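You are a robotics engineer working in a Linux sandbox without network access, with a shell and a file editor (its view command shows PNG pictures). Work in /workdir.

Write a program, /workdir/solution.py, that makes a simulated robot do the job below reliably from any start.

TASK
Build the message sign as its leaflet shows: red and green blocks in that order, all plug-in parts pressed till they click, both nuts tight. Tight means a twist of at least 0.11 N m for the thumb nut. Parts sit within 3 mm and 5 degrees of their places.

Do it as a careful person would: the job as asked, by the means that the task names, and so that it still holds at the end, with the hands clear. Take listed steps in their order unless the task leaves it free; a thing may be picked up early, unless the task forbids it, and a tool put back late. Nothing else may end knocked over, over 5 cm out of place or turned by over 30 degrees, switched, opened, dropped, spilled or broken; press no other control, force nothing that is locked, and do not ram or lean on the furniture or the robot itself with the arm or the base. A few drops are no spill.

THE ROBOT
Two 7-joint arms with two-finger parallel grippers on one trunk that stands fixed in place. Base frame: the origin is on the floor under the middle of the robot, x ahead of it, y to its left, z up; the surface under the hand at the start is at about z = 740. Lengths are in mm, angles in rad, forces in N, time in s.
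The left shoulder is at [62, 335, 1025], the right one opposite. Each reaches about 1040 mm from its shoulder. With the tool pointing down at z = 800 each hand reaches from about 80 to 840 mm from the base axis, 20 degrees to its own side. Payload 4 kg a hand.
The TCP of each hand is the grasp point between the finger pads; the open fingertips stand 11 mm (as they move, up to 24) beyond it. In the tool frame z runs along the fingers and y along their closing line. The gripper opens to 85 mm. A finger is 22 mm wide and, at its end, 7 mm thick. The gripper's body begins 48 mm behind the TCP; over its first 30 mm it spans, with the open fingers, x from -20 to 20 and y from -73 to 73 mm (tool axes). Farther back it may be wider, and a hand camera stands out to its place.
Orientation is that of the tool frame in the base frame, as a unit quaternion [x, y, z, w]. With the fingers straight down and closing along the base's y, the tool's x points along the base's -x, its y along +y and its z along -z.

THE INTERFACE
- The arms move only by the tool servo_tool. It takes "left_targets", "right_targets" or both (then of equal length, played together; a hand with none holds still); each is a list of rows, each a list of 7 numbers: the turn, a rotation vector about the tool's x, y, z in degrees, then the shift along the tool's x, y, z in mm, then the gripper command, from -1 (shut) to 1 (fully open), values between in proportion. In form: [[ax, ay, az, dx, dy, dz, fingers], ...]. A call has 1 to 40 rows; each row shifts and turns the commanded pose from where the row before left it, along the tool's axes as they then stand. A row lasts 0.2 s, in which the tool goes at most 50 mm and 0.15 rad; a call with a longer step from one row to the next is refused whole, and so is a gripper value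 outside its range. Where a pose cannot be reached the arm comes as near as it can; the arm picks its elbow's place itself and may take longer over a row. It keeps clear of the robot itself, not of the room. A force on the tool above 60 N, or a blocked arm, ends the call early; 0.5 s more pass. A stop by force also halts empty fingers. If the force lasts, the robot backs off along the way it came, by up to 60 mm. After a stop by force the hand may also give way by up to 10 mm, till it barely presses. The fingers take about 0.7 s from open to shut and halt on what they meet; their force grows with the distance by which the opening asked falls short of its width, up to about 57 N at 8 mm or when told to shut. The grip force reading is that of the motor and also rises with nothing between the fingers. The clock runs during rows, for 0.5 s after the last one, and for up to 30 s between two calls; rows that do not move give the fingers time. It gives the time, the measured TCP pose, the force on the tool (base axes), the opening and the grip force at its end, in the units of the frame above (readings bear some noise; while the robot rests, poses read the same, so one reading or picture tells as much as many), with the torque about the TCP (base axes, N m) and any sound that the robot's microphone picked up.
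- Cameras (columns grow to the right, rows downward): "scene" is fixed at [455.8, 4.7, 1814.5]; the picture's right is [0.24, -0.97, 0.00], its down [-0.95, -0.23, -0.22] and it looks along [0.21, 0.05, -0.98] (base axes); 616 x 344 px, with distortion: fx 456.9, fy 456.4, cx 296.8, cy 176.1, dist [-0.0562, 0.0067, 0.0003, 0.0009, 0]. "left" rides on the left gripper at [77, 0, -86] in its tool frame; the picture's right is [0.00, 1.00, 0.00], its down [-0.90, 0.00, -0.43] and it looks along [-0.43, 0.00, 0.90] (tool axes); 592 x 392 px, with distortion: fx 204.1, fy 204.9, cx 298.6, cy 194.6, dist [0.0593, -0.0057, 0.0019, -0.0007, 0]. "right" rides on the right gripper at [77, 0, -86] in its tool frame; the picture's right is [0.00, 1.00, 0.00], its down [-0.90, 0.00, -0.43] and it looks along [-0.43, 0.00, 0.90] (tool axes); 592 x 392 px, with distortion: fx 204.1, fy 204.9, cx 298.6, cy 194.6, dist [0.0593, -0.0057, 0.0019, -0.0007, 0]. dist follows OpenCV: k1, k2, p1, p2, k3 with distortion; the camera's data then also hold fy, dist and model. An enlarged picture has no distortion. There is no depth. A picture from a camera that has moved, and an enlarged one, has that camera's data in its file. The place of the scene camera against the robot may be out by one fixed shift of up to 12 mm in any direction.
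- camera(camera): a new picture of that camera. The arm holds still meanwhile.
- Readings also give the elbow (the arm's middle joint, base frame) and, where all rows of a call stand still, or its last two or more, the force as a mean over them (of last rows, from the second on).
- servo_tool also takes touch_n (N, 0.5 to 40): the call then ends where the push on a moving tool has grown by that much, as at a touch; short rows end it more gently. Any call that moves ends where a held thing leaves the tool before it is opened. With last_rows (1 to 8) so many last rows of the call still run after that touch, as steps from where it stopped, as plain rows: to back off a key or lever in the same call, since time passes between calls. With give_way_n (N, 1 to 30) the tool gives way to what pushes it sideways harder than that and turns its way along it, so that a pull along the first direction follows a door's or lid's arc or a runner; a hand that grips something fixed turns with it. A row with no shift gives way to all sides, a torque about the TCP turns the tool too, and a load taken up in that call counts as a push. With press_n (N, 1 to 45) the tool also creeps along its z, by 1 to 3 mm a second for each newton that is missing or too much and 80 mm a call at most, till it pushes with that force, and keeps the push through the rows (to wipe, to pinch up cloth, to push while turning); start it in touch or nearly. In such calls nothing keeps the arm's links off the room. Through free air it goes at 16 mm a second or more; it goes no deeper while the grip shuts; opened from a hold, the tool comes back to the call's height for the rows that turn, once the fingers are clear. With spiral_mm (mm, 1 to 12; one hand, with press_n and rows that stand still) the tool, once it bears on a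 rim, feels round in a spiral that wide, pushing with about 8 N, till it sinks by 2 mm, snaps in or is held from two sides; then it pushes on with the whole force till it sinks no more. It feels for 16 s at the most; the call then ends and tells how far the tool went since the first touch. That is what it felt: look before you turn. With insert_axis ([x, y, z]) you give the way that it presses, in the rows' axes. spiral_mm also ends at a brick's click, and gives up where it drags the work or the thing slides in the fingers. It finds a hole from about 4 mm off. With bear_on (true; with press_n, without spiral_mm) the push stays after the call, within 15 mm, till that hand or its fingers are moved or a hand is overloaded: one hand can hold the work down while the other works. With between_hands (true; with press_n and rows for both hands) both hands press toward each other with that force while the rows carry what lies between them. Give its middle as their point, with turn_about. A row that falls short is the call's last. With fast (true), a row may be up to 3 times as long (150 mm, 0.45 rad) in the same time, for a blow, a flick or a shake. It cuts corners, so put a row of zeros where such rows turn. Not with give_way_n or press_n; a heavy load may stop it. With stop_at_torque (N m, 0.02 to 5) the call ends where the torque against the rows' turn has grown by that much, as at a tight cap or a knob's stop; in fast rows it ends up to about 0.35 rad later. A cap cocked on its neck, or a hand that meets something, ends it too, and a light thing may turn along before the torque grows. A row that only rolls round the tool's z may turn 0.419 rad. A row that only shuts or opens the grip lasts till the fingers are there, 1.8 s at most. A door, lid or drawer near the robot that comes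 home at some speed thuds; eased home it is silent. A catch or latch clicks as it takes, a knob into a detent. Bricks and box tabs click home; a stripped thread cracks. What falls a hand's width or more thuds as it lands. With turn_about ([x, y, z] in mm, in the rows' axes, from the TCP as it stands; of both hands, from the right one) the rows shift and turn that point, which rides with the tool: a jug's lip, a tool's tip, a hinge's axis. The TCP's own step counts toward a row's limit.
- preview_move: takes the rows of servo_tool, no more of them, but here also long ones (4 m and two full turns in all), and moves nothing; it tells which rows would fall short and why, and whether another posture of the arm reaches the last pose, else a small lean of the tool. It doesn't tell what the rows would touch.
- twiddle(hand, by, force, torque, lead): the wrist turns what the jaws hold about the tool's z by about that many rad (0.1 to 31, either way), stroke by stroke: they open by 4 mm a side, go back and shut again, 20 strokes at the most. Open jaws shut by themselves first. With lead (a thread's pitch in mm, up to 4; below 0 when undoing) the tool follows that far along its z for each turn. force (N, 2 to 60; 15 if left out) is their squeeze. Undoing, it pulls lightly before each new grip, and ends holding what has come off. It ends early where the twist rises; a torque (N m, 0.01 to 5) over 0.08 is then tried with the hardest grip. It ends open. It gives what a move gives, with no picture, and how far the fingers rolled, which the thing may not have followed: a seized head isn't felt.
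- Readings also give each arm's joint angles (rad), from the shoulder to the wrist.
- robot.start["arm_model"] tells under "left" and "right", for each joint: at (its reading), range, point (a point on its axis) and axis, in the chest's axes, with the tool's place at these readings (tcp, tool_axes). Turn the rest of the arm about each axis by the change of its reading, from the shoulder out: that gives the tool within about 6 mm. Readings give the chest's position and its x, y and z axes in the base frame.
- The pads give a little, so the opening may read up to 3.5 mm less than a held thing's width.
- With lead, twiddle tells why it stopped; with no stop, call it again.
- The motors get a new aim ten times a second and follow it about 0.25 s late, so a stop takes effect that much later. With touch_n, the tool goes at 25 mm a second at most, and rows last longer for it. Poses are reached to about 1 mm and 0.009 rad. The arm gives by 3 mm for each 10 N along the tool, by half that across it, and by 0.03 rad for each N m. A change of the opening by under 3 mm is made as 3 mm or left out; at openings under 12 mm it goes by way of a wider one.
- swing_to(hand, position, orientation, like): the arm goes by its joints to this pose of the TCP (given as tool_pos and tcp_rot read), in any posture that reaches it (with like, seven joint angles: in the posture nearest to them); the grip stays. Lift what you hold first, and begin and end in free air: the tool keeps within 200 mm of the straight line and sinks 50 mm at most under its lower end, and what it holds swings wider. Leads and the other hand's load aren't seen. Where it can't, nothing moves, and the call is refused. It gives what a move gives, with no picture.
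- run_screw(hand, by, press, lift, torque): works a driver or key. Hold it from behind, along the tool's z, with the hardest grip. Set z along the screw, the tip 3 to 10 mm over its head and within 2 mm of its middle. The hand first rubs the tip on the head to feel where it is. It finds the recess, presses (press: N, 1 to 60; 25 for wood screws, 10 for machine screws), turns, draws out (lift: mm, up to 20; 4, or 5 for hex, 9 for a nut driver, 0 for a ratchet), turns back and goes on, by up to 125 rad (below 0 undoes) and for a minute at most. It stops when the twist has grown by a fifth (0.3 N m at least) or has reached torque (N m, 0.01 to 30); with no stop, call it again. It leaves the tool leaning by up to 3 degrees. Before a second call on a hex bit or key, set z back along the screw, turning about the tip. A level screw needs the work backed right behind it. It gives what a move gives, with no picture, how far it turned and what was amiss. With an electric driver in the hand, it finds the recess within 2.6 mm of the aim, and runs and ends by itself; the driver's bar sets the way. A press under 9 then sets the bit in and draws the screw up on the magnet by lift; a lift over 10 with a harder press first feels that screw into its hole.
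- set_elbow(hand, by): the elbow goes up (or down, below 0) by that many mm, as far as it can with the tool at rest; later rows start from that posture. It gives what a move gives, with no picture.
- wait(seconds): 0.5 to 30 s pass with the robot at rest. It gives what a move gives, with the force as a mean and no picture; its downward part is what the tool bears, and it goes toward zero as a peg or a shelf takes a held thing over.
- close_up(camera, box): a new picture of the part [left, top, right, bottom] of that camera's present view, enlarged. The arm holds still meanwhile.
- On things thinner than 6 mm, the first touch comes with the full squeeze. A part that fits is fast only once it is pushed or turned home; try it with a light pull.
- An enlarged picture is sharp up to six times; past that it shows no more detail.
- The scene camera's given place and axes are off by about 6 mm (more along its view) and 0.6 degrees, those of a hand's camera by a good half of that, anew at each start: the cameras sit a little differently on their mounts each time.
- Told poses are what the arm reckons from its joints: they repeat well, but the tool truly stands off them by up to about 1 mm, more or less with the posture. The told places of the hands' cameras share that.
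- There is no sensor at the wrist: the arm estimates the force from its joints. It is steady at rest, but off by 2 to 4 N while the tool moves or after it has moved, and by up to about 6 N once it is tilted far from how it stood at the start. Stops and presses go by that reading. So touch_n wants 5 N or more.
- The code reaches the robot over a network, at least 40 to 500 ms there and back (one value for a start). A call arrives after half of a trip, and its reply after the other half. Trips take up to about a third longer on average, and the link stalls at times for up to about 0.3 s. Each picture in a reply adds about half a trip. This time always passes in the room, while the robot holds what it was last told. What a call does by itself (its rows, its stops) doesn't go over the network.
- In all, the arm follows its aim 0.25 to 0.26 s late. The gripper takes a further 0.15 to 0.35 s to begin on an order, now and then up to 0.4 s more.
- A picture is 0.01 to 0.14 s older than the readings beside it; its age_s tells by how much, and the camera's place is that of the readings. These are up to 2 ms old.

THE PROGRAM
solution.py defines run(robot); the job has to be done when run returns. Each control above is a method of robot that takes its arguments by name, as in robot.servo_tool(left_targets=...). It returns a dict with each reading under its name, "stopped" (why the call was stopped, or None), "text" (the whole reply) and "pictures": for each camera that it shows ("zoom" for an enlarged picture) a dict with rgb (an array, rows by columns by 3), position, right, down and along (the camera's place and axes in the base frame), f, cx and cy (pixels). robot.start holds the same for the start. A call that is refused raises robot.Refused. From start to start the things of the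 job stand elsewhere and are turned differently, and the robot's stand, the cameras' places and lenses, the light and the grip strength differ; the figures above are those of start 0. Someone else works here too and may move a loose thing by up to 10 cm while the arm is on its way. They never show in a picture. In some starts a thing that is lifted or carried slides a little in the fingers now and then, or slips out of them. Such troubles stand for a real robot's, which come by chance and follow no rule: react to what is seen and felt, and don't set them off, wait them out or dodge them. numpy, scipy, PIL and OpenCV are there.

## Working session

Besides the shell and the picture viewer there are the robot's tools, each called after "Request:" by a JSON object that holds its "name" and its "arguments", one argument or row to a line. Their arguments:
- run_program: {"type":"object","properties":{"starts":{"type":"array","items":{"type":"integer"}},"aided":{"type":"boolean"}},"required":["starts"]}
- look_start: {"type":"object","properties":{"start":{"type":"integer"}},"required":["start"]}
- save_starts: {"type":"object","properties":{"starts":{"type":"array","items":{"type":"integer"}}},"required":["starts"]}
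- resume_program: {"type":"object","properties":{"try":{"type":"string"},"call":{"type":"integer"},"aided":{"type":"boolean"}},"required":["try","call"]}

Start 0 reads:
clock: 0.0
left_tool_pos: [510.0, 364.9, 1053.8]
left_tcp_rot: [0.0, 1.0, -0.001, 0.001]
left_ft_force: [0.0, 0.0, 0.0]
left_torque: [0.0, 0.0, 0.0]
left_finger_gap: 85.1
left_grasp_force: 0.1
left_joint angles: [0.349, 0.375, 0.642, 1.429, -0.227, 1.41, -2.847]
left_elbow: [210.9, 282.0, 1414.9]
right_tool_pos: [450.5, -92.0, 1064.9]
right_tcp_rot: [0.0, 1.0, 0.0, 0.0]
right_ft_force: [0.0, 0.0, 0.0]
right_torque: [0.0, 0.0, 0.0]
right_finger_gap: 85.1
right_grasp_force: 0.1
right_joint angles: [0.279, 0.386, -0.405, 1.349, 0.15, 1.436, 2.464]
right_elbow: [212.1, -292.9, 1416.1]
chest position: [-0.1, -0.1, 1024.9]
chest axes: [[1.0, -0.0002, 0.0], [0.0002, 1.0, 0.0], [0.0, 0.0, 1.0]]
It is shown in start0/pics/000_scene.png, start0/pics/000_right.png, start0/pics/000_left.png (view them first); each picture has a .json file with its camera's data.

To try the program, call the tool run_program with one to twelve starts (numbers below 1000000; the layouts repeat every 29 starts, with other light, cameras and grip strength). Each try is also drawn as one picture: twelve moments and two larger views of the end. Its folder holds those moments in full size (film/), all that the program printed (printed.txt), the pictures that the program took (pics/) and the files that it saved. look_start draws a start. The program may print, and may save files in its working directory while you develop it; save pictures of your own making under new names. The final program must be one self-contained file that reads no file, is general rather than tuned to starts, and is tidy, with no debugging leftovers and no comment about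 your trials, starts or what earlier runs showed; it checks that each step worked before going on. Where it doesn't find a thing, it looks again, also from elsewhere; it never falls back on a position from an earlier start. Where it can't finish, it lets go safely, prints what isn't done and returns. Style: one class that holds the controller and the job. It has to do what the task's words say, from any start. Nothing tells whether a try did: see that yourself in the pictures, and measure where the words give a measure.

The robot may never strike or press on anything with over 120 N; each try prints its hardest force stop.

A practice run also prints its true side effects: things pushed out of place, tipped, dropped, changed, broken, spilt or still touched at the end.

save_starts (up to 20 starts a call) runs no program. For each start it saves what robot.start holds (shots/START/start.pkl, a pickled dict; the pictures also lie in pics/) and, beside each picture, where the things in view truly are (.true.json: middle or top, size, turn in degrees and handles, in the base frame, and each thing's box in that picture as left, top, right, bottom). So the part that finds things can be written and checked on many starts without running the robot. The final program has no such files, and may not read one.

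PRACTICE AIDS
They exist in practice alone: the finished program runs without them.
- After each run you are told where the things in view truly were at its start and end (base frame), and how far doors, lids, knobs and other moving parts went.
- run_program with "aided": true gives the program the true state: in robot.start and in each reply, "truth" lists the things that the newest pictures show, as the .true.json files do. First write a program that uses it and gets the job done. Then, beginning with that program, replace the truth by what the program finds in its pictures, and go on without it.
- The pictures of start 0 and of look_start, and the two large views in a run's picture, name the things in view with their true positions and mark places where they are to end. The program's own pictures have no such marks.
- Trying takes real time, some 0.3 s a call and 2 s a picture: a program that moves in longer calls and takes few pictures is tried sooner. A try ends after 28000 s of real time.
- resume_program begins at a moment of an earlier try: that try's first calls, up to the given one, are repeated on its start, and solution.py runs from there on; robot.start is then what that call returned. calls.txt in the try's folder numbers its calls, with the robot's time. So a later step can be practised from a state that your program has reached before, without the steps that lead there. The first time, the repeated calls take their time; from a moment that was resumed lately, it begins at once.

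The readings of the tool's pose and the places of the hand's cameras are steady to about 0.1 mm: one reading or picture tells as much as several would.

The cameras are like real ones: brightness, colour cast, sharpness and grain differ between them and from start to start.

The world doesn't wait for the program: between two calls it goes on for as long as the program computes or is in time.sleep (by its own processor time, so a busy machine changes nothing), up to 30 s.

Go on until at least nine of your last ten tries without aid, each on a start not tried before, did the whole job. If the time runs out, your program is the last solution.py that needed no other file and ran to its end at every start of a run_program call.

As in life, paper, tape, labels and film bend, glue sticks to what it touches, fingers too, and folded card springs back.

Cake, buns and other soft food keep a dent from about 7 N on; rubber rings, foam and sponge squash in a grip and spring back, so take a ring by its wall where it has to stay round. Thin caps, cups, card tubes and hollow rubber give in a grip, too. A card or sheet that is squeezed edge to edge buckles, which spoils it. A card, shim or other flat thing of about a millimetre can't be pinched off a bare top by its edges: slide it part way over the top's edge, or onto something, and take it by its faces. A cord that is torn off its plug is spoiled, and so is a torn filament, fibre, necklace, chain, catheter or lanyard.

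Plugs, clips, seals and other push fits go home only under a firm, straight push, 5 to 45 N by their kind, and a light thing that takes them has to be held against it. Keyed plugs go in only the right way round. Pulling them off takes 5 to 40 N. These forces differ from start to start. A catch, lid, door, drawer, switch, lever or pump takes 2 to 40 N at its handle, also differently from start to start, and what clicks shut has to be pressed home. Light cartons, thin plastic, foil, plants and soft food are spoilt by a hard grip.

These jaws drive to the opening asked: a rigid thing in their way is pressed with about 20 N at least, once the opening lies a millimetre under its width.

```bash
cd /workdir; ls -laR . | head -50; cat start0/pics/*.json; nproc; free -g; python3 -c "import cv2, scipy, numpy; print(cv2.__version__, scipy.__version__, numpy.__version__)"
```

```text
.:
total 16
drwxr-xr-x  4 agent agent 4096 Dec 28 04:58 .
drwxr-xr-x 22 root  root  4096 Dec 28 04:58 ..
drwxr-xr-x  2 agent agent 4096 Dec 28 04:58 pics
drwxr-xr-x  3 agent agent 4096 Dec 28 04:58 start0

./pics:
total 8
drwxr-xr-x 2 agent agent 4096 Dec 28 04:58 .
drwxr-xr-x 4 agent agent 4096 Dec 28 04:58 ..

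./start0:
total 12
drwxr-xr-x 3 agent agent 4096 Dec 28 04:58 .
drwxr-xr-x 4 agent agent 4096 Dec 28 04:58 ..
drwxr-xr-x 2 agent agent 4096 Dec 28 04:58 pics

./start0/pics:
total 916
drwxr-xr-x 2 agent agent   4096 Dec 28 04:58 .
drwxr-xr-x 3 agent agent   4096 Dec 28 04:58 ..
-rw-r--r-- 1 agent agent    274 Jan  1  1970 000_left.json
-rw-r--r-- 1 agent agent 292490 Jan  1  1970 000_left.png
-rw-r--r-- 1 agent agent    272 Jan  1  1970 000_right.json
-rw-r--r-- 1 agent agent 300477 Jan  1  1970 000_right.png
-rw-r--r-- 1 agent agent    272 Jan  1  1970 000_scene.json
-rw-r--r-- 1 agent agent 315672 Jan  1  1970 000_scene.png
{"position": [433.2, 364.7, 1139.6], "right": [-0.0002, 1.0, -0.0017], "down": [0.9018, 0.0009, 0.4323], "along": [0.4323, -0.0014, -0.9018], "f": 204.1, "cx": 298.6, "cy": 194.6, "fy": 204.9, "dist": [0.0593, -0.0057, 0.0019, -0.0007, 0], "model": "radial", "age_s": 0.019}{"position": [374.0, -92.4, 1150.5], "right": [0.0009, 1.0, 0.0011], "down": [0.9022, -0.0013, 0.4312], "along": [0.4312, 0.0007, -0.9022], "f": 204.1, "cx": 298.6, "cy": 194.6, "fy": 204.9, "dist": [0.0593, -0.0057, 0.0019, -0.0007, 0], "model": "radial", "age_s": 0.035}{"position": [455.8, 4.7, 1814.5], "right": [0.2359, -0.9718, 0.0], "down": [-0.9489, -0.2304, -0.2157], "along": [0.2096, 0.0509, -0.9765], "f": 456.9, "cx": 296.8, "cy": 176.1, "fy": 456.4, "dist": [-0.0562, 0.0067, 0.0003, 0.0009, 0], "model": "radial", "age_s": 0.089}2
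               total        used        free      shared  buff/cache   available
Mem:               3           0           3           0           0           3
Swap:              0           0           0
4.12.0 1.16.1 2.3.5
```

View /workdir/start0/pics/000_scene.png

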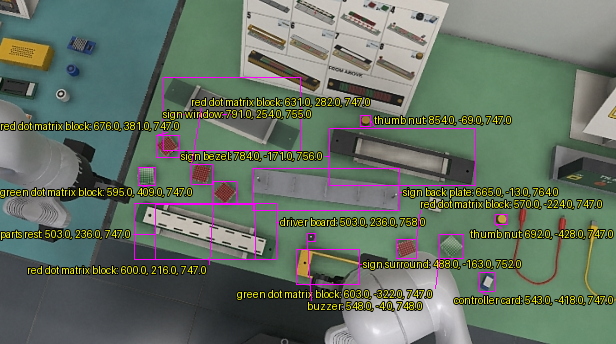

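View /workdir/start0/pics/000_right.png

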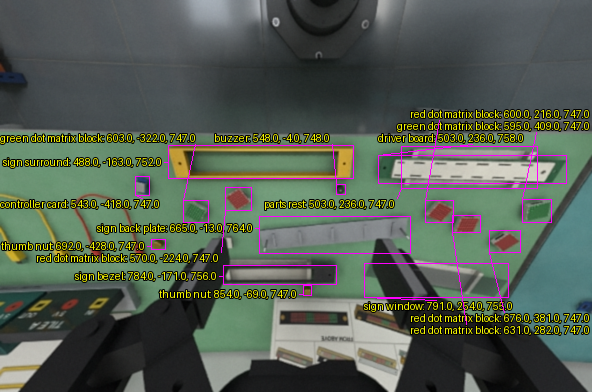

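View /workdir/start0/pics/000_left.png

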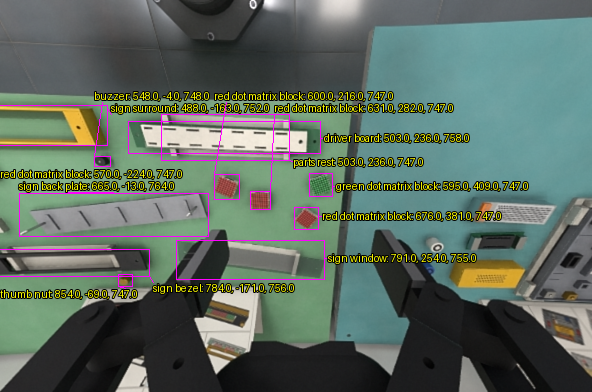

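Request:
{"name": "save_starts", "arguments": {
  "starts": [0,1,2,3,4,5,6,7,8,9,10,11,12,13,14,15,16,17,18,19]
}}

```text
shots/0: start.pkl, pics/000_scene.true.json, pics/000_right.true.json, pics/000_left.true.json
shots/1: start.pkl, pics/000_scene.true.json, pics/000_right.true.json, pics/000_left.true.json
shots/2: start.pkl, pics/000_scene.true.json, pics/000_right.true.json, pics/000_left.true.json
shots/3: start.pkl, pics/000_scene.true.json, pics/000_right.true.json, pics/000_left.true.json
shots/4: start.pkl, pics/000_scene.true.json, pics/000_right.true.json, pics/000_left.true.json
shots/5: start.pkl, pics/000_scene.true.json, pics/000_right.true.json, pics/000_left.true.json
shots/6: start.pkl, pics/000_scene.true.json, pics/000_right.true.json, pics/000_left.true.json
shots/7: start.pkl, pics/000_scene.true.json, pics/000_right.true.json, pics/000_left.true.json
shots/8: start.pkl, pics/000_scene.true.json, pics/000_right.true.json, pics/000_left.true.json
shots/9: start.pkl, pics/000_scene.true.json, pics/000_right.true.json, pics/000_left.true.json
shots/10: start.pkl, pics/000_scene.true.json, pics/000_right.true.json, pics/000_left.true.json
shots/11: start.pkl, pics/000_scene.true.json, pics/000_right.true.json, pics/000_left.true.json
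shots/12: start.pkl, pics/000_scene.true.json, pics/000_right.true.json, pics/000_left.true.json
shots/13: start.pkl, pics/000_scene.true.json, pics/000_right.true.json, pics/000_left.true.json
shots/14: start.pkl, pics/000_scene.true.json, pics/000_right.true.json, pics/000_left.true.json
shots/15: start.pkl, pics/000_scene.true.json, pics/000_right.true.json, pics/000_left.true.json
shots/16: start.pkl, pics/000_scene.true.json, pics/000_right.true.json, pics/000_left.true.json
shots/17: start.pkl, pics/000_scene.true.json, pics/000_right.true.json, pics/000_left.true.json
shots/18: start.pkl, pics/000_scene.true.json, pics/000_right.true.json, pics/000_left.true.json
shots/19: start.pkl, pics/000_scene.true.json, pics/000_right.true.json, pics/000_left.true.json
```

Request:
{"name": "look_start", "arguments": {
  "start": 1
}}

```text
clock: 0.0
left_tool_pos: [498.6, 334.9, 1021.4]
left_tcp_rot: [0.0, 1.0, 0.0, 0.001]
left_ft_force: [0.0, 0.0, 0.0]
left_torque: [0.0, 0.0, 0.0]
left_finger_gap: 85.1
left_grasp_force: 0.1
left_joint angles: [0.627, 0.429, 0.953, 1.557, -0.356, 1.337, -2.775]
left_elbow: [211.0, 231.1, 1404.9]
right_tool_pos: [435.2, -148.7, 1081.9]
right_tcp_rot: [0.0, 1.0, 0.001, 0.001]
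right_ft_force: [0.0, 0.0, 0.0]
right_torque: [0.0, 0.0, 0.0]
right_finger_gap: 85.1
right_grasp_force: 0.0
right_joint angles: [-0.061, 0.328, -0.721, 1.433, 0.215, 1.459, 2.485]
right_elbow: [190.9, -345.0, 1423.9]
chest position: [-0.0, 0.0, 1024.8]
chest axes: [[1.0, -0.0002, 0.0], [0.0002, 1.0, 0.0], [0.0, 0.0, 1.0]]
pictures: runs/002_start1/pics/000_scene.png, runs/002_start1/pics/000_right.png, runs/002_start1/pics/000_left.png
```

```bash
cd /workdir; ls -R shots/0; cat shots/0/pics/000_scene.true.json; echo; python3 -c "
import pickle
d=pickle.load(open('shots/0/start.pkl','rb'))
for k,v in d.items():
    if k!='pictures': print(k, repr(v)[:3000])
    else:
        for c,p in v.items(): print(c,{a:(b if a!='rgb' else b.shape) for a,b in p.items()})
"
```

```text
shots/0:
pics
start.pkl

shots/0/pics:
000_left.json
000_left.png
000_left.true.json
000_right.json
000_right.png
000_right.true.json
000_scene.json
000_scene.png
000_scene.true.json
{"time_s": 0.0, "things": [{"name": "sign back plate", "centre": [665.0, -13.0, 764.0], "size": [344.0, 58.0, 48.0], "yaw": -83.0, "tilt": 0, "foot_top_z": [740.0, 788.0], "box": [252, 168, 399, 210]}, {"name": "driver board", "centre": [503.0, 236.0, 758.0], "size": [332.0, 44.0, 8.0], "yaw": -92.0, "tilt": 0, "foot_top_z": [754.0, 762.0], "box": [134, 203, 276, 259]}, {"name": "sign surround", "centre": [488.0, -163.0, 752.0], "size": [344.0, 58.0, 24.0], "yaw": -90.0, "tilt": 0, "foot_top_z": [740.0, 764.0], "box": [296, 249, 359, 284]}, {"name": "sign window", "centre": [791.0, 254.0, 755.0], "size": [344.0, 58.0, 3.0], "yaw": -100.0, "tilt": 0, "foot_top_z": [754.0, 757.0], "box": [163, 77, 300, 150]}, {"name": "sign bezel", "centre": [784.0, -171.0, 756.0], "size": [344.0, 58.0, 5.0], "yaw": -90.0, "tilt": 0, "foot_top_z":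 [754.0, 759.0], "box": [329, 128, 475, 185]}, {"name": "green dot matrix block", "centre": [595.0, 409.0, 747.0], "size": [38.0, 38.0, 14.0], "yaw": 109.0, "tilt": 0, "foot_top_z": [740.0, 754.0], "box": [138, 167, 155, 185]}, {"name": "red dot matrix block", "centre": [676.0, 381.0, 747.0], "size": [38.0, 38.0, 14.0], "yaw": -37.0, "tilt": 0, "foot_top_z": [740.0, 754.0], "box": [156, 135, 179, 157]}, {"name": "red dot matrix block", "centre": [570.0, -224.0, 747.0], "size": [38.0, 38.0, 14.0], "yaw": -148.0, "tilt": 0, "foot_top_z": [740.0, 754.0], "box": [396, 239, 416, 258]}, {"name": "green dot matrix block", "centre": [603.0, -322.0, 747.0], "size": [38.0, 38.0, 14.0], "yaw": -35.0, "tilt": 0, "foot_top_z": [740.0, 754.0], "box": [439, 234, 463, 258]}, {"name": "red dot matrix block", "centre": [600.0, 216.0, 747.0], "size": [38.0, 38.0, 14.0], "yaw": -115.0, "tilt": 0, "foot_top_z": [740.0, 754.0], "box": [213, 181, 236, 204]}, {"name": "red dot matrix block", "centre": [631.0, 282.0, 747.0], "size": [38.0, 38.0, 14.0], "yaw": -91.0, "tilt": 0, "foot_top_z": [740.0, 754.0], "box": [191, 164, 212, 184]}, {"name": "controller card", "centre": [543.0, -418.0, 747.0], "size": [20.0, 38.0, 14.0], "yaw": 74.0, "tilt": 0, "foot_top_z": [740.0, 754.0], "box": [479, 272, 494, 291]}, {"name": "buzzer", "centre": [548.0, -4.0, 748.0], "size": [18.0, 18.0, 15.0], "yaw": 95.0, "tilt": 0, "foot_top_z": [740.0, 755.0], "box": [307, 233, 315, 241]}, {"name": "thumb nut", "centre": [854.0, -69.0, 747.0], "size": [22.0, 22.0, 15.0], "yaw": 180.0, "tilt": 0, "foot_top_z": [740.0, 755.0], "box": [360, 115, 370, 126]}, {"name": "thumb nut", "centre": [692.0, -428.0, 747.0], "size": [22.0, 22.0, 15.0], "yaw": -108.0, "tilt": 0, "foot_top_z": [740.0, 755.0], "box": [495, 214, 507, 224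]}, {"name": "parts rest", "centre": [503.0, 236.0, 747.0], "size": [220.0, 72.0, 14.0], "yaw": -92.0, "tilt": 0, "foot_top_z": [740.0, 754.0], "box": [155, 204, 255, 259]}]}
stopped None
text 'clock: 0.0\nleft_tool_pos: [510.0, 364.9, 1053.8]\nleft_tcp_rot: [0.0, 1.0, -0.001, 0.001]\nleft_ft_force: [0.0, 0.0, 0.0]\nleft_torque: [0.0, 0.0, 0.0]\nleft_finger_gap: 85.1\nleft_grasp_force: 0.1\nleft_joint angles: [0.349, 0.375, 0.642, 1.429, -0.227, 1.41, -2.847]\nleft_elbow: [210.9, 282.0, 1414.9]\nright_tool_pos: [450.5, -92.0, 1064.9]\nright_tcp_rot: [0.0, 1.0, 0.0, 0.0]\nright_ft_force: [0.0, 0.0, 0.0]\nright_torque: [0.0, 0.0, 0.0]\nright_finger_gap: 85.1\nright_grasp_force: 0.1\nright_joint angles: [0.279, 0.386, -0.405, 1.349, 0.15, 1.436, 2.464]\nright_elbow: [212.1, -292.9, 1416.1]\nchest position: [-0.1, -0.1, 1024.9]\nchest axes: [[1.0, -0.0002, 0.0], [0.0002, 1.0, 0.0], [0.0, 0.0, 1.0]]'
clock 0.0
left_tool_pos [510.0, 364.9, 1053.8]
left_tcp_rot [0.0, 1.0, -0.001, 0.001]
left_ft_force [0.0, 0.0, 0.0]
left_torque [0.0, 0.0, 0.0]
left_finger_gap 85.1
left_grasp_force 0.1
left_joint angles [0.349, 0.375, 0.642, 1.429, -0.227, 1.41, -2.847]
left_elbow [210.9, 282.0, 1414.9]
right_tool_pos [450.5, -92.0, 1064.9]
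right_tcp_rot [0.0, 1.0, 0.0, 0.0]
right_ft_force [0.0, 0.0, 0.0]
right_torque [0.0, 0.0, 0.0]
right_finger_gap 85.1
right_grasp_force 0.1
right_joint angles [0.279, 0.386, -0.405, 1.349, 0.15, 1.436, 2.464]
right_elbow [212.1, -292.9, 1416.1]
chest position [-0.1, -0.1, 1024.9]
chest axes [[1.0, -0.0002, 0.0], [0.0002, 1.0, 0.0], [0.0, 0.0, 1.0]]
scene {'position': array([ 455.8,    4.7, 1814.5]), 'right': array([ 0.2359, -0.9718,  0.    ]), 'down': array([-0.9489, -0.2304, -0.2157]), 'along': array([ 0.2096,  0.0509, -0.9765]), 'f': 456.9, 'cx': 296.8, 'cy': 176.1, 'fy': 456.4, 'dist': array([-0.0562,  0.0067,  0.0003,  0.0009,  0.    ]), 'model': 'radial', 'age_s': 0.089, 'rgb': (344, 616, 3)}
right {'position': array([ 374. ,  -92.4, 1150.5]), 'right': array([9.0e-04, 1.0e+00, 1.1e-03]), 'down': array([ 0.9022, -0.0013,  0.4312]), 'along': array([ 4.312e-01,  7.000e-04, -9.022e-01]), 'f': 204.1, 'cx': 298.6, 'cy': 194.6, 'fy': 204.9, 'dist': array([ 0.0593, -0.0057,  0.0019, -0.0007,  0.    ]), 'model': 'radial', 'age_s': 0.035, 'rgb': (392, 592, 3)}
left {'position': array([ 433.2,  364.7, 1139.6]), 'right': array([-2.0e-04,  1.0e+00, -1.7e-03]), 'down': array([9.018e-01, 9.000e-04, 4.323e-01]), 'along': array([ 0.4323, -0.0014, -0.9018]), 'f': 204.1, 'cx': 298.6, 'cy': 194.6, 'fy': 204.9, 'dist': array([ 0.0593, -0.0057,  0.0019, -0.0007,  0.    ]), 'model': 'radial', 'age_s': 0.019, 'rgb': (392, 592, 3)}
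arm_model {'left': {'at': [0.34959, 0.37594, 0.64228, 1.42855, -0.22759, 1.41005, -2.84698], 'range': [[-3.05433, 3.05433], [-2.19911, 2.19911], [-3.05433, 3.05433], [0.03491, 2.53073], [-3.05433, 3.05433], [-2.04204, 2.04204], [-3.05433, 3.05433]], 'point': [[60.0, 330.0, -128.4], [61.8, 335.0, 0.0], [136.6, 314.6, 195.7], [210.7, 282.1, 390.0], [409.2, 335.9, 355.4], [509.3, 366.1, 338.5], [509.7, 365.5, 171.1]], 'axis': [[0.0, 0.0, -1.0], [0.3425, 0.9395, 0.0], [0.3449, -0.1257, 0.9302], [-0.2493, 0.9431, 0.2199], [0.9447, 0.2868, -0.1592], [-0.2909, 0.9567, -0.003], [0.0017, -0.0026, -1.0]], 'slides': [False, False, False, False, False, False, False], 'tcp': [509.9, 365.1, 29.1], 'tool_axes': [[-1.0, -0.0005, -0.0017], [-0.0005, 1.0, -0.0026], [0.0017, -0.0026, -1.0]]}, 'right': {'at': [0.2796, 0.38607, -0.40422, 1.34879, 0.1501, 1.43623, 2.46406], 'range': [[-3.05433, 3.05433], [-2.19911, 2.19911], [-3.05433, 3.05433], [0.03491, 2.53073], [-3.05433, 3.05433], [-2.04204, 2.04204], [-3.05433, 3.05433]], 'point': [[60.0, -330.0, -128.4], [61.5, -335.2, 0.0], [139.4, -319.4, 194.9], [211.7, -292.6, 390.7], [368.8, -158.2, 363.8], [450.5, -92.2, 349.6], [450.5, -92.1, 182.2]], 'axis': [[0.0, 0.0, 1.0], [-0.276, 0.9612, 0.0], [-0.362, -0.1039, -0.9264], [-0.604, 0.7831, 0.1481], [-0.7724, -0.621, 0.1337], [-0.6266, 0.7794, 0.0], [-0.0004, -0.0002, 1.0]], 'slides': [False, False, False, False, False, False, False], 'tcp': [450.5, -92.0, 40.1], 'tool_axes': [[-1.0, 0.0004, -0.0004], [0.0004, 1.0, 0.0002], [0.0004, 0.0002, -1.0]]}}
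```

View /workdir/runs/002_start1/pics/000_scene.png

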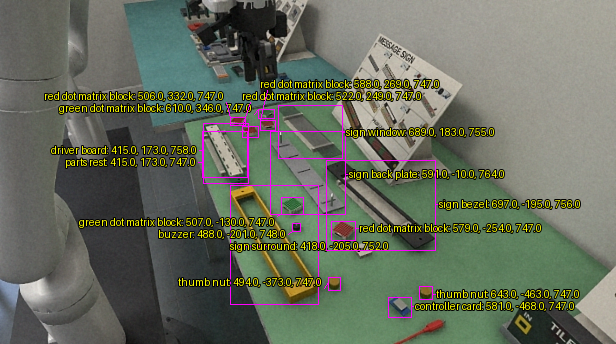

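Request:
{"name": "save_starts", "arguments": {
  "starts": [20,21,22,23,24,25,26,27,28]
}}

```text
shots/20: start.pkl, pics/000_scene.true.json, pics/000_right.true.json, pics/000_left.true.json
shots/21: start.pkl, pics/000_scene.true.json, pics/000_right.true.json, pics/000_left.true.json
shots/22: start.pkl, pics/000_scene.true.json, pics/000_right.true.json, pics/000_left.true.json
shots/23: start.pkl, pics/000_scene.true.json, pics/000_right.true.json, pics/000_left.true.json
shots/24: start.pkl, pics/000_scene.true.json, pics/000_right.true.json, pics/000_left.true.json
shots/25: start.pkl, pics/000_scene.true.json, pics/000_right.true.json, pics/000_left.true.json
shots/26: start.pkl, pics/000_scene.true.json, pics/000_right.true.json, pics/000_left.true.json
shots/27: start.pkl, pics/000_scene.true.json, pics/000_right.true.json, pics/000_left.true.json
shots/28: start.pkl, pics/000_scene.true.json, pics/000_right.true.json, pics/000_left.true.json
```

```bash
cd /workdir; mkdir -p tmp; cat > mont.py <<'E'
import cv2, numpy as np, sys
def mont(files, out, cols, w=None):
    ims=[cv2.imread(f) if isinstance(f,str) else f for f in files]
    if w: ims=[cv2.resize(i,(w,int(i.shape[0]*w/i.shape[1])),interpolation=cv2.INTER_AREA if w<i.shape[1] else cv2.INTER_CUBIC) for i in ims]
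    H=max(i.shape[0] for i in ims); W=max(i.shape[1] for i in ims)
    rows=(len(ims)+cols-1)//cols
    M=np.zeros((rows*H,cols*W,3),np.uint8)
    for k,i in enumerate(ims):
        M[k//cols*H:k//cols*H+i.shape[0],k%cols*W:k%cols*W+i.shape[1]]=i
    cv2.imwrite(out,M)
if __name__=='__main__':
    mont(sys.argv[4:],sys.argv[1],int(sys.argv[2]),int(sys.argv[3]) or None)
E
python3 mont.py tmp/m1.png 3 0 $(for i in 0 1 2 3 4 5 6 7 8 9 10 11; do echo shots/$i/pics/000_scene.png; done)
python3 - <<'E'
import json,pickle,glob
for s in range(20):
    d=pickle.load(open(f'/workdir/shots/{s}/start.pkl','rb'))
    p=d['pictures']
    print(s,[ (c,p[c]['rgb'].shape,round(p[c]['f'])) for c in p],p['scene']['position'],d['left_tool_pos'],d['right_tool_pos'], d['chest position'])
E
```

```text
0 [('scene', (344, 616, 3), 457), ('right', (392, 592, 3), 204), ('left', (392, 592, 3), 204)] [ 455.8    4.7 1814.5] [510.0, 364.9, 1053.8] [450.5, -92.0, 1064.9] [-0.1, -0.1, 1024.9]
1 [('scene', (344, 616, 3), 383), ('right', (392, 592, 3), 204), ('left', (392, 592, 3), 204)] [ 232.5 -774.8 1365.8] [498.6, 334.9, 1021.4] [435.2, -148.7, 1081.9] [-0.0, 0.0, 1024.8]
2 [('scene', (344, 616, 3), 457), ('right', (392, 592, 3), 204), ('left', (392, 592, 3), 204)] [ 173.6 -365.9 2094.9] [504.7, 201.9, 1021.1] [442.8, -124.0, 1061.6] [-0.0, 0.3, 1024.8]
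3 [('scene', (344, 616, 3), 406), ('right', (392, 592, 3), 204), ('left', (392, 592, 3), 204)] [ 422.1  231.  1786.2] [428.9, 334.6, 1055.6] [447.7, -105.8, 1077.0] [-0.0, -0.0, 1024.9]
4 [('scene', (344, 616, 3), 457), ('right', (392, 592, 3), 204), ('left', (392, 592, 3), 204)] [ 358.9 -176.2 1797. ] [448.2, 100.1, 1049.9] [576.8, -385.6, 983.9] [0.0, 0.0, 1024.9]
5 [('scene', (344, 616, 3), 457), ('right', (392, 592, 3), 204), ('left', (392, 592, 3), 204)] [ 322.2  188.8 1758.7] [503.1, 430.8, 1051.5] [373.6, -41.3, 1071.6] [0.0, -0.1, 1024.8]
6 [('scene', (344, 616, 3), 442), ('right', (392, 592, 3), 204), ('left', (392, 592, 3), 204)] [ 319.2  -64.4 1818.7] [492.9, 229.4, 1004.1] [484.8, -245.8, 1068.3] [0.1, 0.2, 1024.8]
7 [('scene', (344, 616, 3), 402), ('right', (392, 592, 3), 204), ('left', (392, 592, 3), 204)] [ 373.   -71.6 1778.6] [472.6, 268.3, 1050.1] [454.0, -74.2, 1034.4] [-0.1, 0.0, 1024.9]
8 [('scene', (344, 616, 3), 457), ('right', (392, 592, 3), 204), ('left', (392, 592, 3), 204)] [ 268.7 -412.1 2120.4] [519.3, 160.4, 977.0] [517.2, -166.6, 1030.4] [0.1, 0.0, 1024.8]
9 [('scene', (344, 616, 3), 457), ('right', (392, 592, 3), 204), ('left', (392, 592, 3), 204)] [ 215.4 -157.9 2114.8] [440.3, 131.9, 1074.2] [498.4, -216.4, 1062.6] [0.1, -0.1, 1024.8]
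10 [('scene', (344, 616, 3), 457), ('right', (392, 592, 3), 204), ('left', (392, 592, 3), 204)] [ 438.  -135.4 1814.3] [498.8, 217.1, 1008.5] [524.8, -138.1, 1005.2] [-0.0, 0.0, 1025.0]
11 [('scene', (344, 616, 3), 457), ('right', (392, 592, 3), 204), ('left', (392, 592, 3), 204)] [ 156.9  603.  1867.2] [521.3, 154.3, 984.6] [563.9, -273.3, 976.5] [0.3, 0.0, 1024.7]
12 [('scene', (344, 616, 3), 398), ('right', (392, 592, 3), 204), ('left', (392, 592, 3), 204)] [ 456.7  206.8 1787.7] [429.7, 332.4, 1075.6] [525.8, -134.9, 1004.9] [-0.0, -0.0, 1024.9]
13 [('scene', (344, 616, 3), 341), ('right', (392, 592, 3), 204), ('left', (392, 592, 3), 204)] [ 367.3 -300.5 1784.4] [498.4, 216.6, 1011.5] [487.6, -240.3, 1047.6] [0.0, -0.2, 1024.9]
14 [('scene', (344, 616, 3), 436), ('right', (392, 592, 3), 204), ('left', (392, 592, 3), 204)] [ 355.4 -404.1 2076.2] [477.8, 258.8, 1025.6] [455.6, -61.8, 1000.9] [-0.1, 0.1, 1024.8]
15 [('scene', (344, 616, 3), 384), ('right', (392, 592, 3), 204), ('left', (392, 592, 3), 204)] [ 501.4   80.2 1808.9] [542.9, 315.0, 984.5] [523.4, -146.3, 988.5] [0.1, -0.1, 1024.6]
16 [('scene', (344, 616, 3), 457), ('right', (392, 592, 3), 204), ('left', (392, 592, 3), 204)] [ 264.3 -361.7 2132.2] [490.5, 234.1, 1022.8] [509.9, -185.8, 1027.3] [0.0, 0.1, 1024.7]
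17 [('scene', (344, 616, 3), 308), ('right', (392, 592, 3), 204), ('left', (392, 592, 3), 204)] [ 453.1 -311.8 1754.6] [483.6, 399.5, 1078.4] [447.9, -103.6, 1030.1] [-0.1, 0.1, 1024.8]
18 [('scene', (344, 616, 3), 364), ('right', (392, 592, 3), 204), ('left', (392, 592, 3), 204)] [ 304.2 -165.5 1798.7] [410.3, 357.3, 1085.2] [376.3, -2.7, 1010.7] [-0.0, 0.1, 1024.8]
19 [('scene', (344, 616, 3), 457), ('right', (392, 592, 3), 204), ('left', (392, 592, 3), 204)] [ 308.8 -156.5 1830.9] [489.6, 235.1, 1058.3] [412.0, -204.4, 1077.5] [0.1, -0.1, 1024.8]
```

View /workdir/tmp/m1.png

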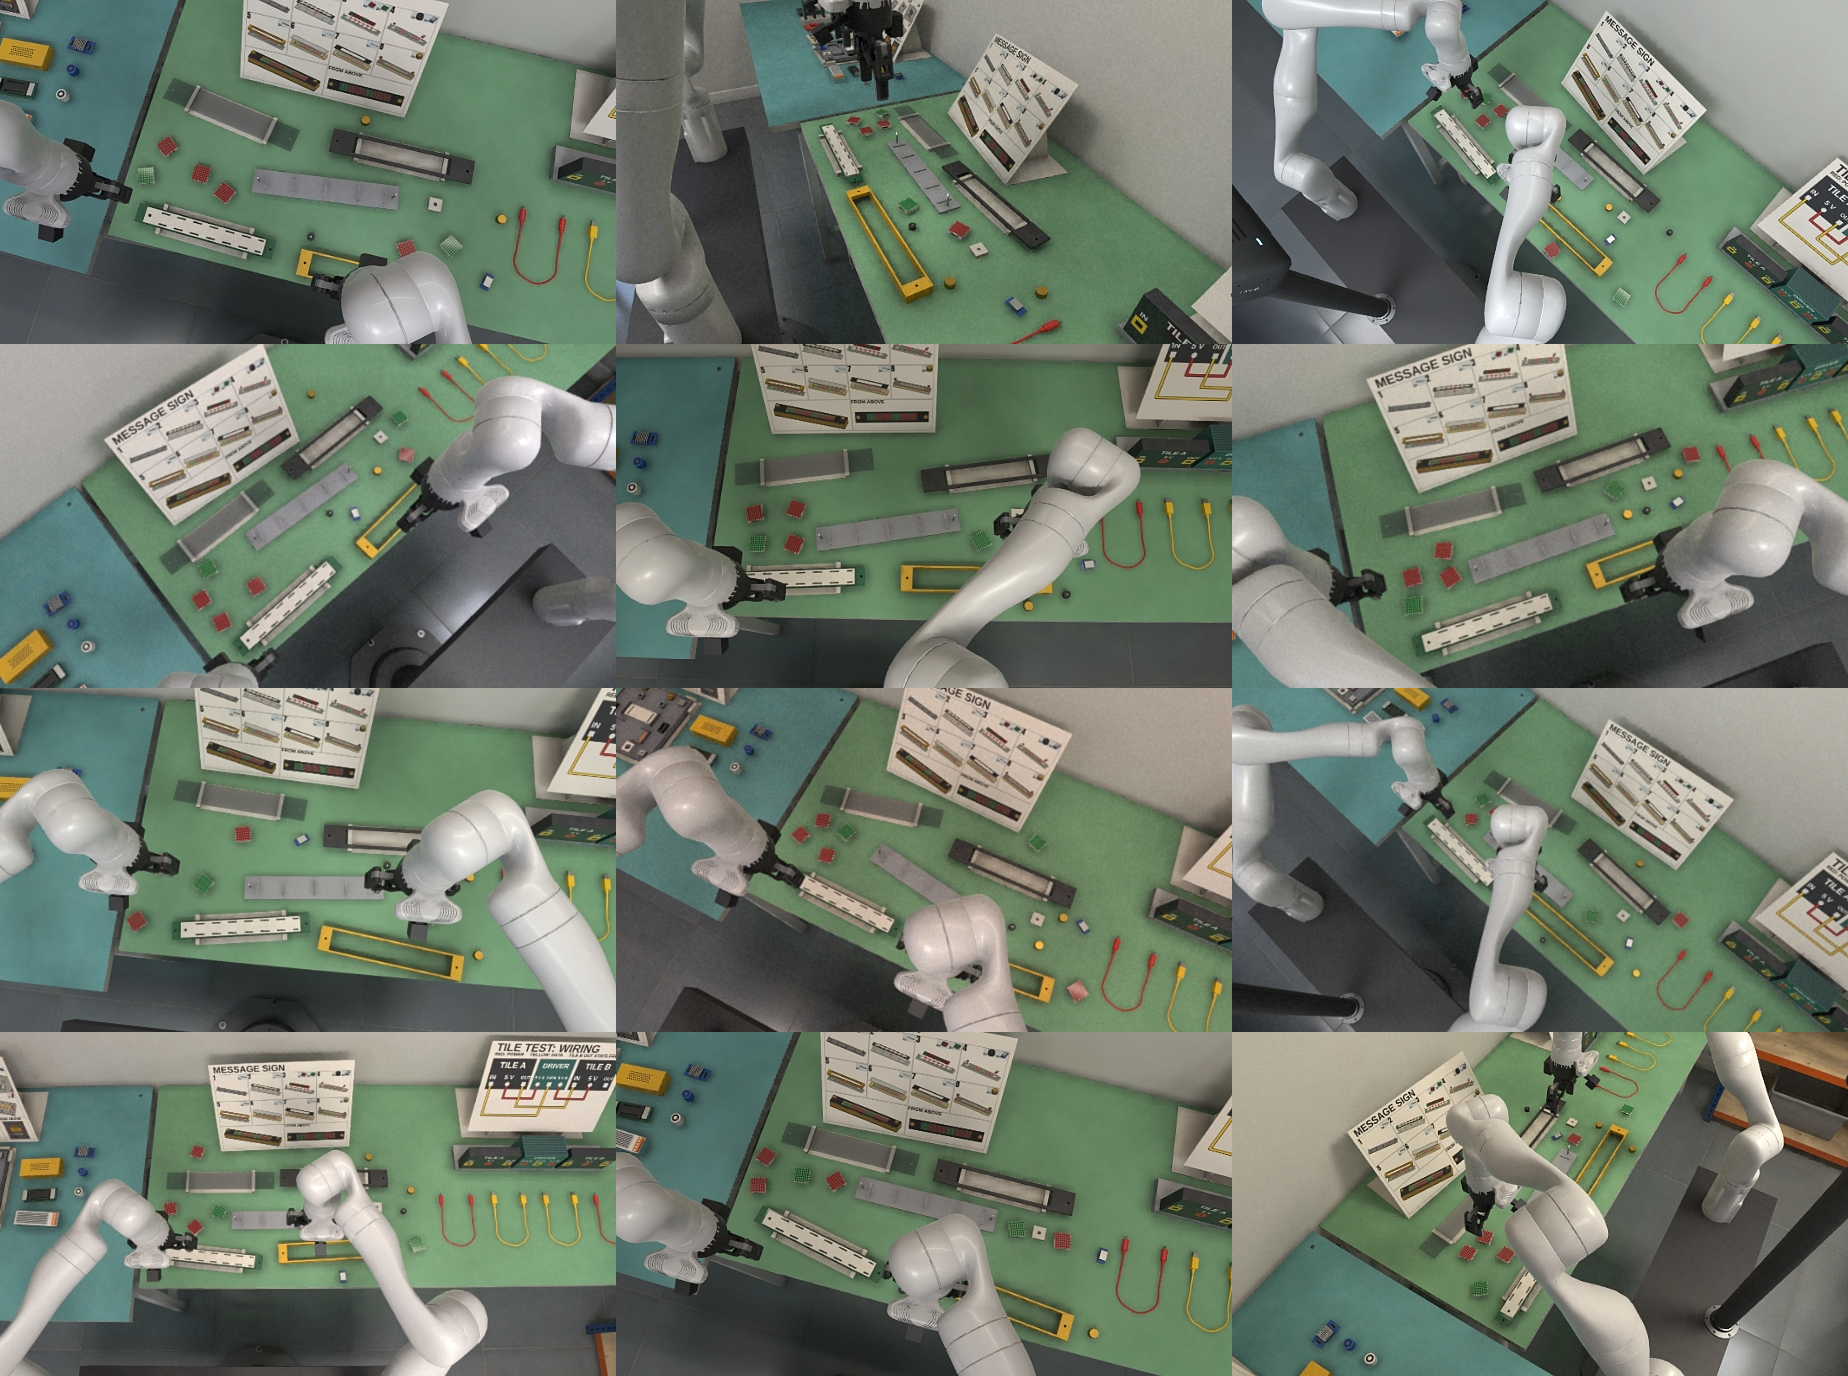

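```bash
cd /workdir; python3 - <<'E'
import json,pickle,glob,collections
import numpy as np
A=collections.defaultdict(list)
for s in range(29):
    T={}
    for c in ['scene','left','right']:
        for t in json.load(open(f'shots/{s}/pics/000_{c}.true.json'))['things']:
            T[(t['name'],tuple(t['centre']))]=t
    cnt=collections.Counter(k[0] for k in T)
    print(s,dict((k.replace('sign ','').replace(' dot matrix block',''),v) for k,v in cnt.items() if v!=1), len(T))
    for k,t in T.items(): A[k[0]].append(t['centre']+[t['yaw']]+t['size']+[t['tilt']])
for k,v in A.items():
    v=np.array(v); print(k,len(v),v.min(0),v.max(0))
for k in ['sign back plate','driver board','sign surround','sign window','sign bezel']:
    print(k,[int(a[3]) for a in A[k]])
E
```

```text
0 {'green': 2, 'red': 4, 'thumb nut': 2} 16
1 {'green': 2, 'red': 4, 'thumb nut': 2} 16
2 {'green': 2, 'red': 4, 'thumb nut': 2} 16
3 {'green': 2, 'red': 4, 'thumb nut': 2} 16
4 {'green': 2, 'red': 4, 'thumb nut': 2} 16
5 {'green': 2, 'red': 4, 'thumb nut': 2} 16
6 {'green': 2, 'red': 4, 'thumb nut': 2} 16
7 {'green': 2, 'red': 4, 'thumb nut': 2} 16
8 {'green': 2, 'red': 4, 'thumb nut': 2} 16
9 {'green': 2, 'red': 4, 'thumb nut': 2} 16
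10 {'green': 2, 'red': 4, 'thumb nut': 2} 16
11 {'green': 2, 'red': 4, 'thumb nut': 2} 16
12 {'green': 2, 'red': 4, 'thumb nut': 2} 16
13 {'green': 2, 'red': 4, 'thumb nut': 2} 16
14 {'green': 2, 'red': 4, 'thumb nut': 2} 16
15 {'green': 2, 'red': 4, 'thumb nut': 2} 16
16 {'green': 2, 'red': 4, 'thumb nut': 2} 16
17 {'green': 2, 'red': 4, 'thumb nut': 2} 16
18 {'green': 2, 'red': 4, 'thumb nut': 2} 16
19 {'green': 2, 'red': 4, 'thumb nut': 2} 16
20 {'green': 2, 'red': 4, 'thumb nut': 2} 16
21 {'green': 2, 'red': 4, 'thumb nut': 2} 16
22 {'green': 2, 'red': 4, 'thumb nut': 2} 16
23 {'green': 2, 'red': 4, 'thumb nut': 2} 16
24 {'green': 2, 'red': 4, 'thumb nut': 2} 16
25 {'green': 2, 'red': 4, 'thumb nut': 2} 16
26 {'green': 2, 'red': 4, 'thumb nut': 2} 16
27 {'green': 2, 'red': 4, 'thumb nut': 2} 16
28 {'green': 2, 'red': 4, 'thumb nut': 2} 16
sign back plate 29 [ 517. -137.  764.  -98.  344.   58.   48.    0.] [740. 103. 764.  91. 344.  58.  48.   0.]
driver board 29 [ 401.   68.  758. -103.  332.   44.    8.    0.] [586. 316. 758. -81. 332.  44.   8.   0.]
sign surround 29 [ 394. -352.  752.  -97.  344.   58.   24.    0.] [587. -94. 752. -82. 344.  58.  24.   0.]
sign window 29 [ 677.   33.  755. -100.  344.   58.    3.    0.] [870. 305. 755. -79. 344.  58.   3.   0.]
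sign bezel 29 [ 678. -359.  756.  -96.  344.   58.    5.    0.] [ 884. -105.  756.  -81.  344.   58.    5.    0.]
green dot matrix block 58 [ 453. -566.  747. -178.   38.   38.   14.    0.] [889. 456. 747. 179.  38.  38.  14.   0.]
red dot matrix block 116 [ 412. -575.  747. -178.   38.   38.   14.    0.] [868. 458. 747. 176.  38.  38.  14.   0.]
controller card 29 [ 358. -582.  747. -169.   20.   38.   14.    0.] [854.  85. 747. 176.  20.  38.  14.   0.]
buzzer 29 [ 424. -523.  748. -178.   18.   18.   15.    0.] [762.  -4. 748. 168.  18.  18.  15.   0.]
thumb nut 58 [ 369. -556.  747. -180.   22.   22.   15.    0.] [924. 112. 747. 180.  22.  22.  15.   0.]
parts rest 25 [ 401. -315.  747. -101.  220.   72.   14.    0.] [678. 316. 747. -81. 220.  72.  14.   0.]
buzzer holder 4 [ 690. -420.  745.  -90.   30.   30.   10.    0.] [ 740. -220.  745.  -90.   30.   30.   10.    0.]
sign back plate [-83, 91, -90, -93, -81, -88, -85, 80, -90, -90, -90, -87, -98, -92, -97, -93, -86, -91, -87, -94, -83, -90, -90, -89, -87, -94, -90, -82, -91]
driver board [-92, -89, -96, -89, -87, -89, -81, -92, -94, -96, -101, -90, -99, -91, -93, -88, -92, -93, -89, -94, -90, -103, -91, -96, -88, -101, -93, -90, -99]
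sign surround [-90, -87, -90, -86, -90, -88, -97, -85, -90, -87, -96, -90, -84, -82, -92, -88, -88, -92, -92, -90, -84, -87, -88, -95, -89, -90, -95, -93, -90]
sign window [-100, -88, -90, -90, -82, -94, -94, -79, -83, -90, -90, -95, -87, -96, -89, -90, -93, -97, -90, -87, -94, -91, -80, -91, -79, -90, -85, -88, -94]
sign bezel [-90, -84, -91, -89, -81, -87, -88, -90, -94, -90, -90, -90, -88, -92, -96, -89, -86, -93, -87, -89, -92, -90, -86, -87, -90, -91, -86, -92, -92]
```

```bash
cd /workdir; cat > lib.py <<'E'
import numpy as np, cv2, pickle, json
from scipy.spatial.transform import Rotation as Rot
DOWN=np.diag([-1.0,1.0,-1.0])
def Rz(d): return Rot.from_euler('z',d,degrees=True).as_matrix()
def Ry(d): return Rot.from_euler('y',d,degrees=True).as_matrix()
def Rx(d): return Rot.from_euler('x',d,degrees=True).as_matrix()
def project(p,P):
    P=np.asarray(P,float); d=P-p['position']
    x=d@p['right']/(d@p['along']); y=d@p['down']/(d@p['along'])
    if p.get('dist') is not None:
        k1,k2,p1,p2,k3=p['dist']; r2=x*x+y*y; g=1+r2*(k1+r2*(k2+r2*k3))
        x,y=x*g+2*p1*x*y+p2*(r2+2*x*x), y*g+p1*(r2+2*y*y)+2*p2*x*y
    return np.stack([p['cx']+p['f']*x,p['cy']+p.get('fy',p['f'])*y],-1)
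class B:
    def __init__(s,robot):
        s.r=robot; s.last=robot.start; s.grip={'left':1.0,'right':1.0}
        s.cmd={h:s.pose(h) for h in ('left','right')}
    def pose(s,h): return np.array(s.last[h+'_tool_pos'],float),Rot.from_quat(s.last[h+'_tcp_rot']).as_matrix()
    def rows(s,h,p,R,g=None,step=45,astep=0.14):
        p0,R0=s.pose(h)
        if g is None: g=s.grip[h]
        s.grip[h]=g
        rv=Rot.from_matrix(R0.T@R).as_rotvec(); p=np.array(p,float)
        n=max(1,int(np.ceil(max(np.linalg.norm(p-p0)/step,np.linalg.norm(rv)/astep))))
        out=[];Rc=R0
        for i in range(n):
            out.append([*np.degrees(rv/n),*(Rc.T@(p-p0)/n),g]); Rc=Rc@Rot.from_rotvec(rv/n).as_matrix()
        return [[float(v) for v in r] for r in out]
    def go(s,h,p,R,g=None,step=45,**kw):
        rows=s.rows(h,p,R,g,step)
        while rows:
            s.last=s.r.servo_tool(**{h+'_targets':rows[:40]},**kw); rows=rows[40:]
        q,Q=s.pose(h)
        print('go',h,np.round(p,1),'err',np.round(q-p,2),np.round(np.degrees(Rot.from_matrix(Q@R.T).as_rotvec()),2),s.last['stopped'],s.last[h+'_ft_force'],s.last['clock'],list(s.last.get('pictures',{})))
        return s.last
    def zoom(s,cam,P,rad,name=None):
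        pic=s.r.camera(camera=cam)['pictures'][cam]
        c=project(pic,P); r=pic['f']*rad/((np.array(P)-pic['position'])@pic['along'])
        H,W=pic['rgb'].shape[:2]
        box=[max(0,c[0]-r*1.5),max(0,c[1]-r),min(W,c[0]+r*1.5),min(H,c[1]+r)]
        z=s.r.close_up(camera=cam,box=[int(b) for b in box])
        print('zoom',box,z['text'][-300:],{k:(v if k!='rgb' else v.shape) for k,v in z['pictures']['zoom'].items()})
        return z['pictures']['zoom']
E
cat > ex1.py <<'E'
def run(robot):
    b=B(robot)
    print(robot.start.keys())
    b.go('right',[450,-400,1065],DOWN)
    print(b.last['text'])
    z=robot.close_up(camera='scene',box=[235,0,345,70])
    z=robot.close_up(camera='scene',box=[335,0,455,70])
    z=robot.close_up(camera='scene',box=[235,50,345,120])
    z=robot.close_up(camera='scene',box=[320,55,430,125])
    print(z['text'],{k:(v if k!='rgb' else v.shape) for k,v in z['pictures']['zoom'].items()})
    b.go('left',[720,100,1000],Ry(-30)@DOWN)
    robot.camera(camera='left')
    for box in ([150,100,450,300],[200,120,300,186],[300,120,400,186],[200,180,300,246],[300,180,400,246],[200,240,300,306],[300,240,400,306]):
        z=robot.close_up(camera='left',box=box)
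E
cat lib.py ex1.py > solution.py
```

```text
(no output)
```

Request:
{"name": "run_program", "arguments": {
  "starts": [0],
  "aided": true
}}

```text
start 0: the program ran to its end; ended at 12 s after 14 calls; force stops 0; side effects: none; picture: runs/004_start0/film.png
truly, at the start (base frame, mm): sign back plate middle [665.0, -13.0, 764.0], turned -83.0 degrees; driver board middle [503.0, 236.0, 758.0], turned -92.0 degrees; sign surround middle [488.0, -163.0, 752.0], turned -90.0 degrees; sign window middle [791.0, 254.0, 755.0], turned -100.0 degrees; sign bezel middle [784.0, -171.0, 756.0], turned -90.0 degrees; green dot matrix block middle [595.0, 409.0, 747.0], turned 109.0 degrees; red dot matrix block middle [676.0, 381.0, 747.0], turned -37.0 degrees; red dot matrix block middle [570.0, -224.0, 747.0], turned -148.0 degrees; green dot matrix block middle [603.0, -322.0, 747.0], turned -35.0 degrees; red dot matrix block middle [600.0, 216.0, 747.0], turned -115.0 degrees; red dot matrix block middle [631.0, 282.0, 747.0], turned -91.0 degrees; controller card middle [543.0, -418.0, 747.0], turned 74.0 degrees; buzzer middle [548.0, -4.0, 748.0], turned 95.0 degrees; thumb nut middle [854.0, -69.0, 747.0], turned 180.0 degrees; thumb nut middle [692.0, -428.0, 747.0], turned -108.0 degrees; parts rest middle [503.0, 236.0, 747.0], turned -92.0 degrees
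truly, at the end (base frame, mm): sign back plate middle [665.0, -13.0, 764.0], turned -83.0 degrees; driver board middle [503.0, 236.0, 758.0], turned -92.0 degrees; sign surround middle [488.0, -163.0, 752.0], turned -90.0 degrees; sign window middle [791.0, 254.0, 755.0], turned -100.0 degrees; sign bezel middle [784.0, -171.0, 756.0], turned -90.0 degrees; green dot matrix block middle [595.0, 409.0, 747.0], turned 109.0 degrees; red dot matrix block middle [676.0, 381.0, 747.0], turned -37.0 degrees; red dot matrix block middle [570.0, -224.0, 747.0], turned -148.0 degrees; green dot matrix block middle [603.0, -322.0, 747.0], turned -35.0 degrees; red dot matrix block middle [600.0, 216.0, 747.0], turned -115.0 degrees; red dot matrix block middle [631.0, 282.0, 747.0], turned -91.0 degrees; controller card middle [543.0, -418.0, 747.0], turned 74.0 degrees; buzzer middle [548.0, -4.0, 748.0], turned 95.0 degrees; thumb nut middle [854.0, -69.0, 747.0], turned 180.0 degrees; thumb nut middle [692.0, -428.0, 747.0], turned -108.0 degrees; parts rest middle [791.0, 254.0, 747.0], turned -100.0 degrees
dict_keys(['stopped', 'text', 'clock', 'left_tool_pos', 'left_tcp_rot', 'left_ft_force', 'left_torque', 'left_finger_gap', 'left_grasp_force', 'left_joint angles', 'left_elbow', 'right_tool_pos', 'right_tcp_rot', 'right_ft_force', 'right_torque', 'right_finger_gap', 'right_grasp_force', 'right_joint angles', 'right_elbow', 'chest position', 'chest axes', 'truth', 'pictures', 'arm_model'])
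go right [ 450 -400 1065] err [-0.2  0.2  0.6] [ 0.11 -0.23  0.  ] None [0.3, 0.8, 1.8] 2.4 []
clock: 2.4
left_tool_pos: [510.0, 365.1, 1053.6]
left_tcp_rot: [0.0, 1.0, -0.002, 0.001]
left_ft_force: [0.6, -1.3, -0.3]
left_torque: [0.21, 0.1, -0.01]
left_finger_gap: 85.1
left_grasp_force: 0.1
left_joint angles: [0.349, 0.377, 0.642, 1.428, -0.229, 1.41, -2.847]
left_elbow: [210.9, 282.0, 1414.9]
right_tool_pos: [449.8, -399.8, 1065.6]
right_tcp_rot: [0.0, 1.0, 0.001, 0.002]
right_ft_force: [0.3, 0.8, 1.8]
right_torque: [-0.14, 0.09, 0.03]
right_finger_gap: 85.1
right_grasp_force: 0.1
right_joint angles: [-0.845, 0.325, -0.906, 1.538, 0.255, 1.401, 3.063]
right_elbow: [140.1, -432.0, 1425.0]
right joints allow a turn about the tool's z of: [6.283, -0.698]
chest position: [-0.1, -0.0, 1024.9]
chest axes: [[1.0, 0.0, 0.0], [0.0, 1.0, -0.0001], [0.0, 0.0001, 1.0]]
4.88 times; it has an f, cx and cy of its own {'position': array([ 455.8,    4.7, 1814.5]), 'right': array([ 0.2359, -0.9718,  0.    ]), 'down': array([-0.9489, -0.2304, -0.2157]), 'along': array([ 0.2096,  0.0509, -0.9765]), 'f': 2227.4, 'cx': -75.9, 'cy': 596.2, 'age_s': 0.095, 'rgb': (346, 616, 3)}
go left [ 720  100 1000] err [ 0.  -1.1 -0.6] [0.11 0.34 0.03] None [-1.6, 0.4, -1.2] 7.2 []
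```

```bash
cd /workdir; ls runs/004_start0 runs/004_start0/pics runs/004_start0/film; cat runs/004_start0/calls.txt | cut -c1-200; P=runs/004_start0/pics; python3 mont.py tmp/a.png 2 0 $(ls $P/*zoom*.png | head -4); python3 mont.py tmp/b.png 2 0 $(ls $P/*zoom*.png | tail -7) $(ls $P/*left.png|tail -1)
```

```text
runs/004_start0:
calls.txt
film
film.png
pics
printed.txt
solution.py

runs/004_start0/film:
00_0s.png
01_0s.png
02_0s.png
03_7s.png
04_7s.png
05_7s.png
06_7s.png
07_7s.png
08_7s.png
09_12s.png
10_12s.png
11_12s.png

runs/004_start0/pics:
000_left.json
000_left.png
000_right.json
000_right.png
000_scene.json
000_scene.png
002_zoom.json
002_zoom.png
003_zoom.json
003_zoom.png
004_zoom.json
004_zoom.png
005_zoom.json
005_zoom.png
008_left.json
008_left.png
009_zoom.json
009_zoom.png
010_zoom.json
010_zoom.png
011_zoom.json
011_zoom.png
012_zoom.json
012_zoom.png
013_zoom.json
013_zoom.png
014_zoom.json
014_zoom.png
015_zoom.json
015_zoom.png
1 2.4 s servo_tool
2 2.8 s close_up
3 3.3 s close_up
4 3.8 s close_up
5 4.4 s close_up
6 7.2 s servo_tool
7 7.7 s camera
8 8.2 s close_up
9 8.8 s close_up
10 9.3 s close_up
11 9.9 s close_up
12 10.4 s close_up
13 11.0 s close_up
14 11.6 s close_up
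```

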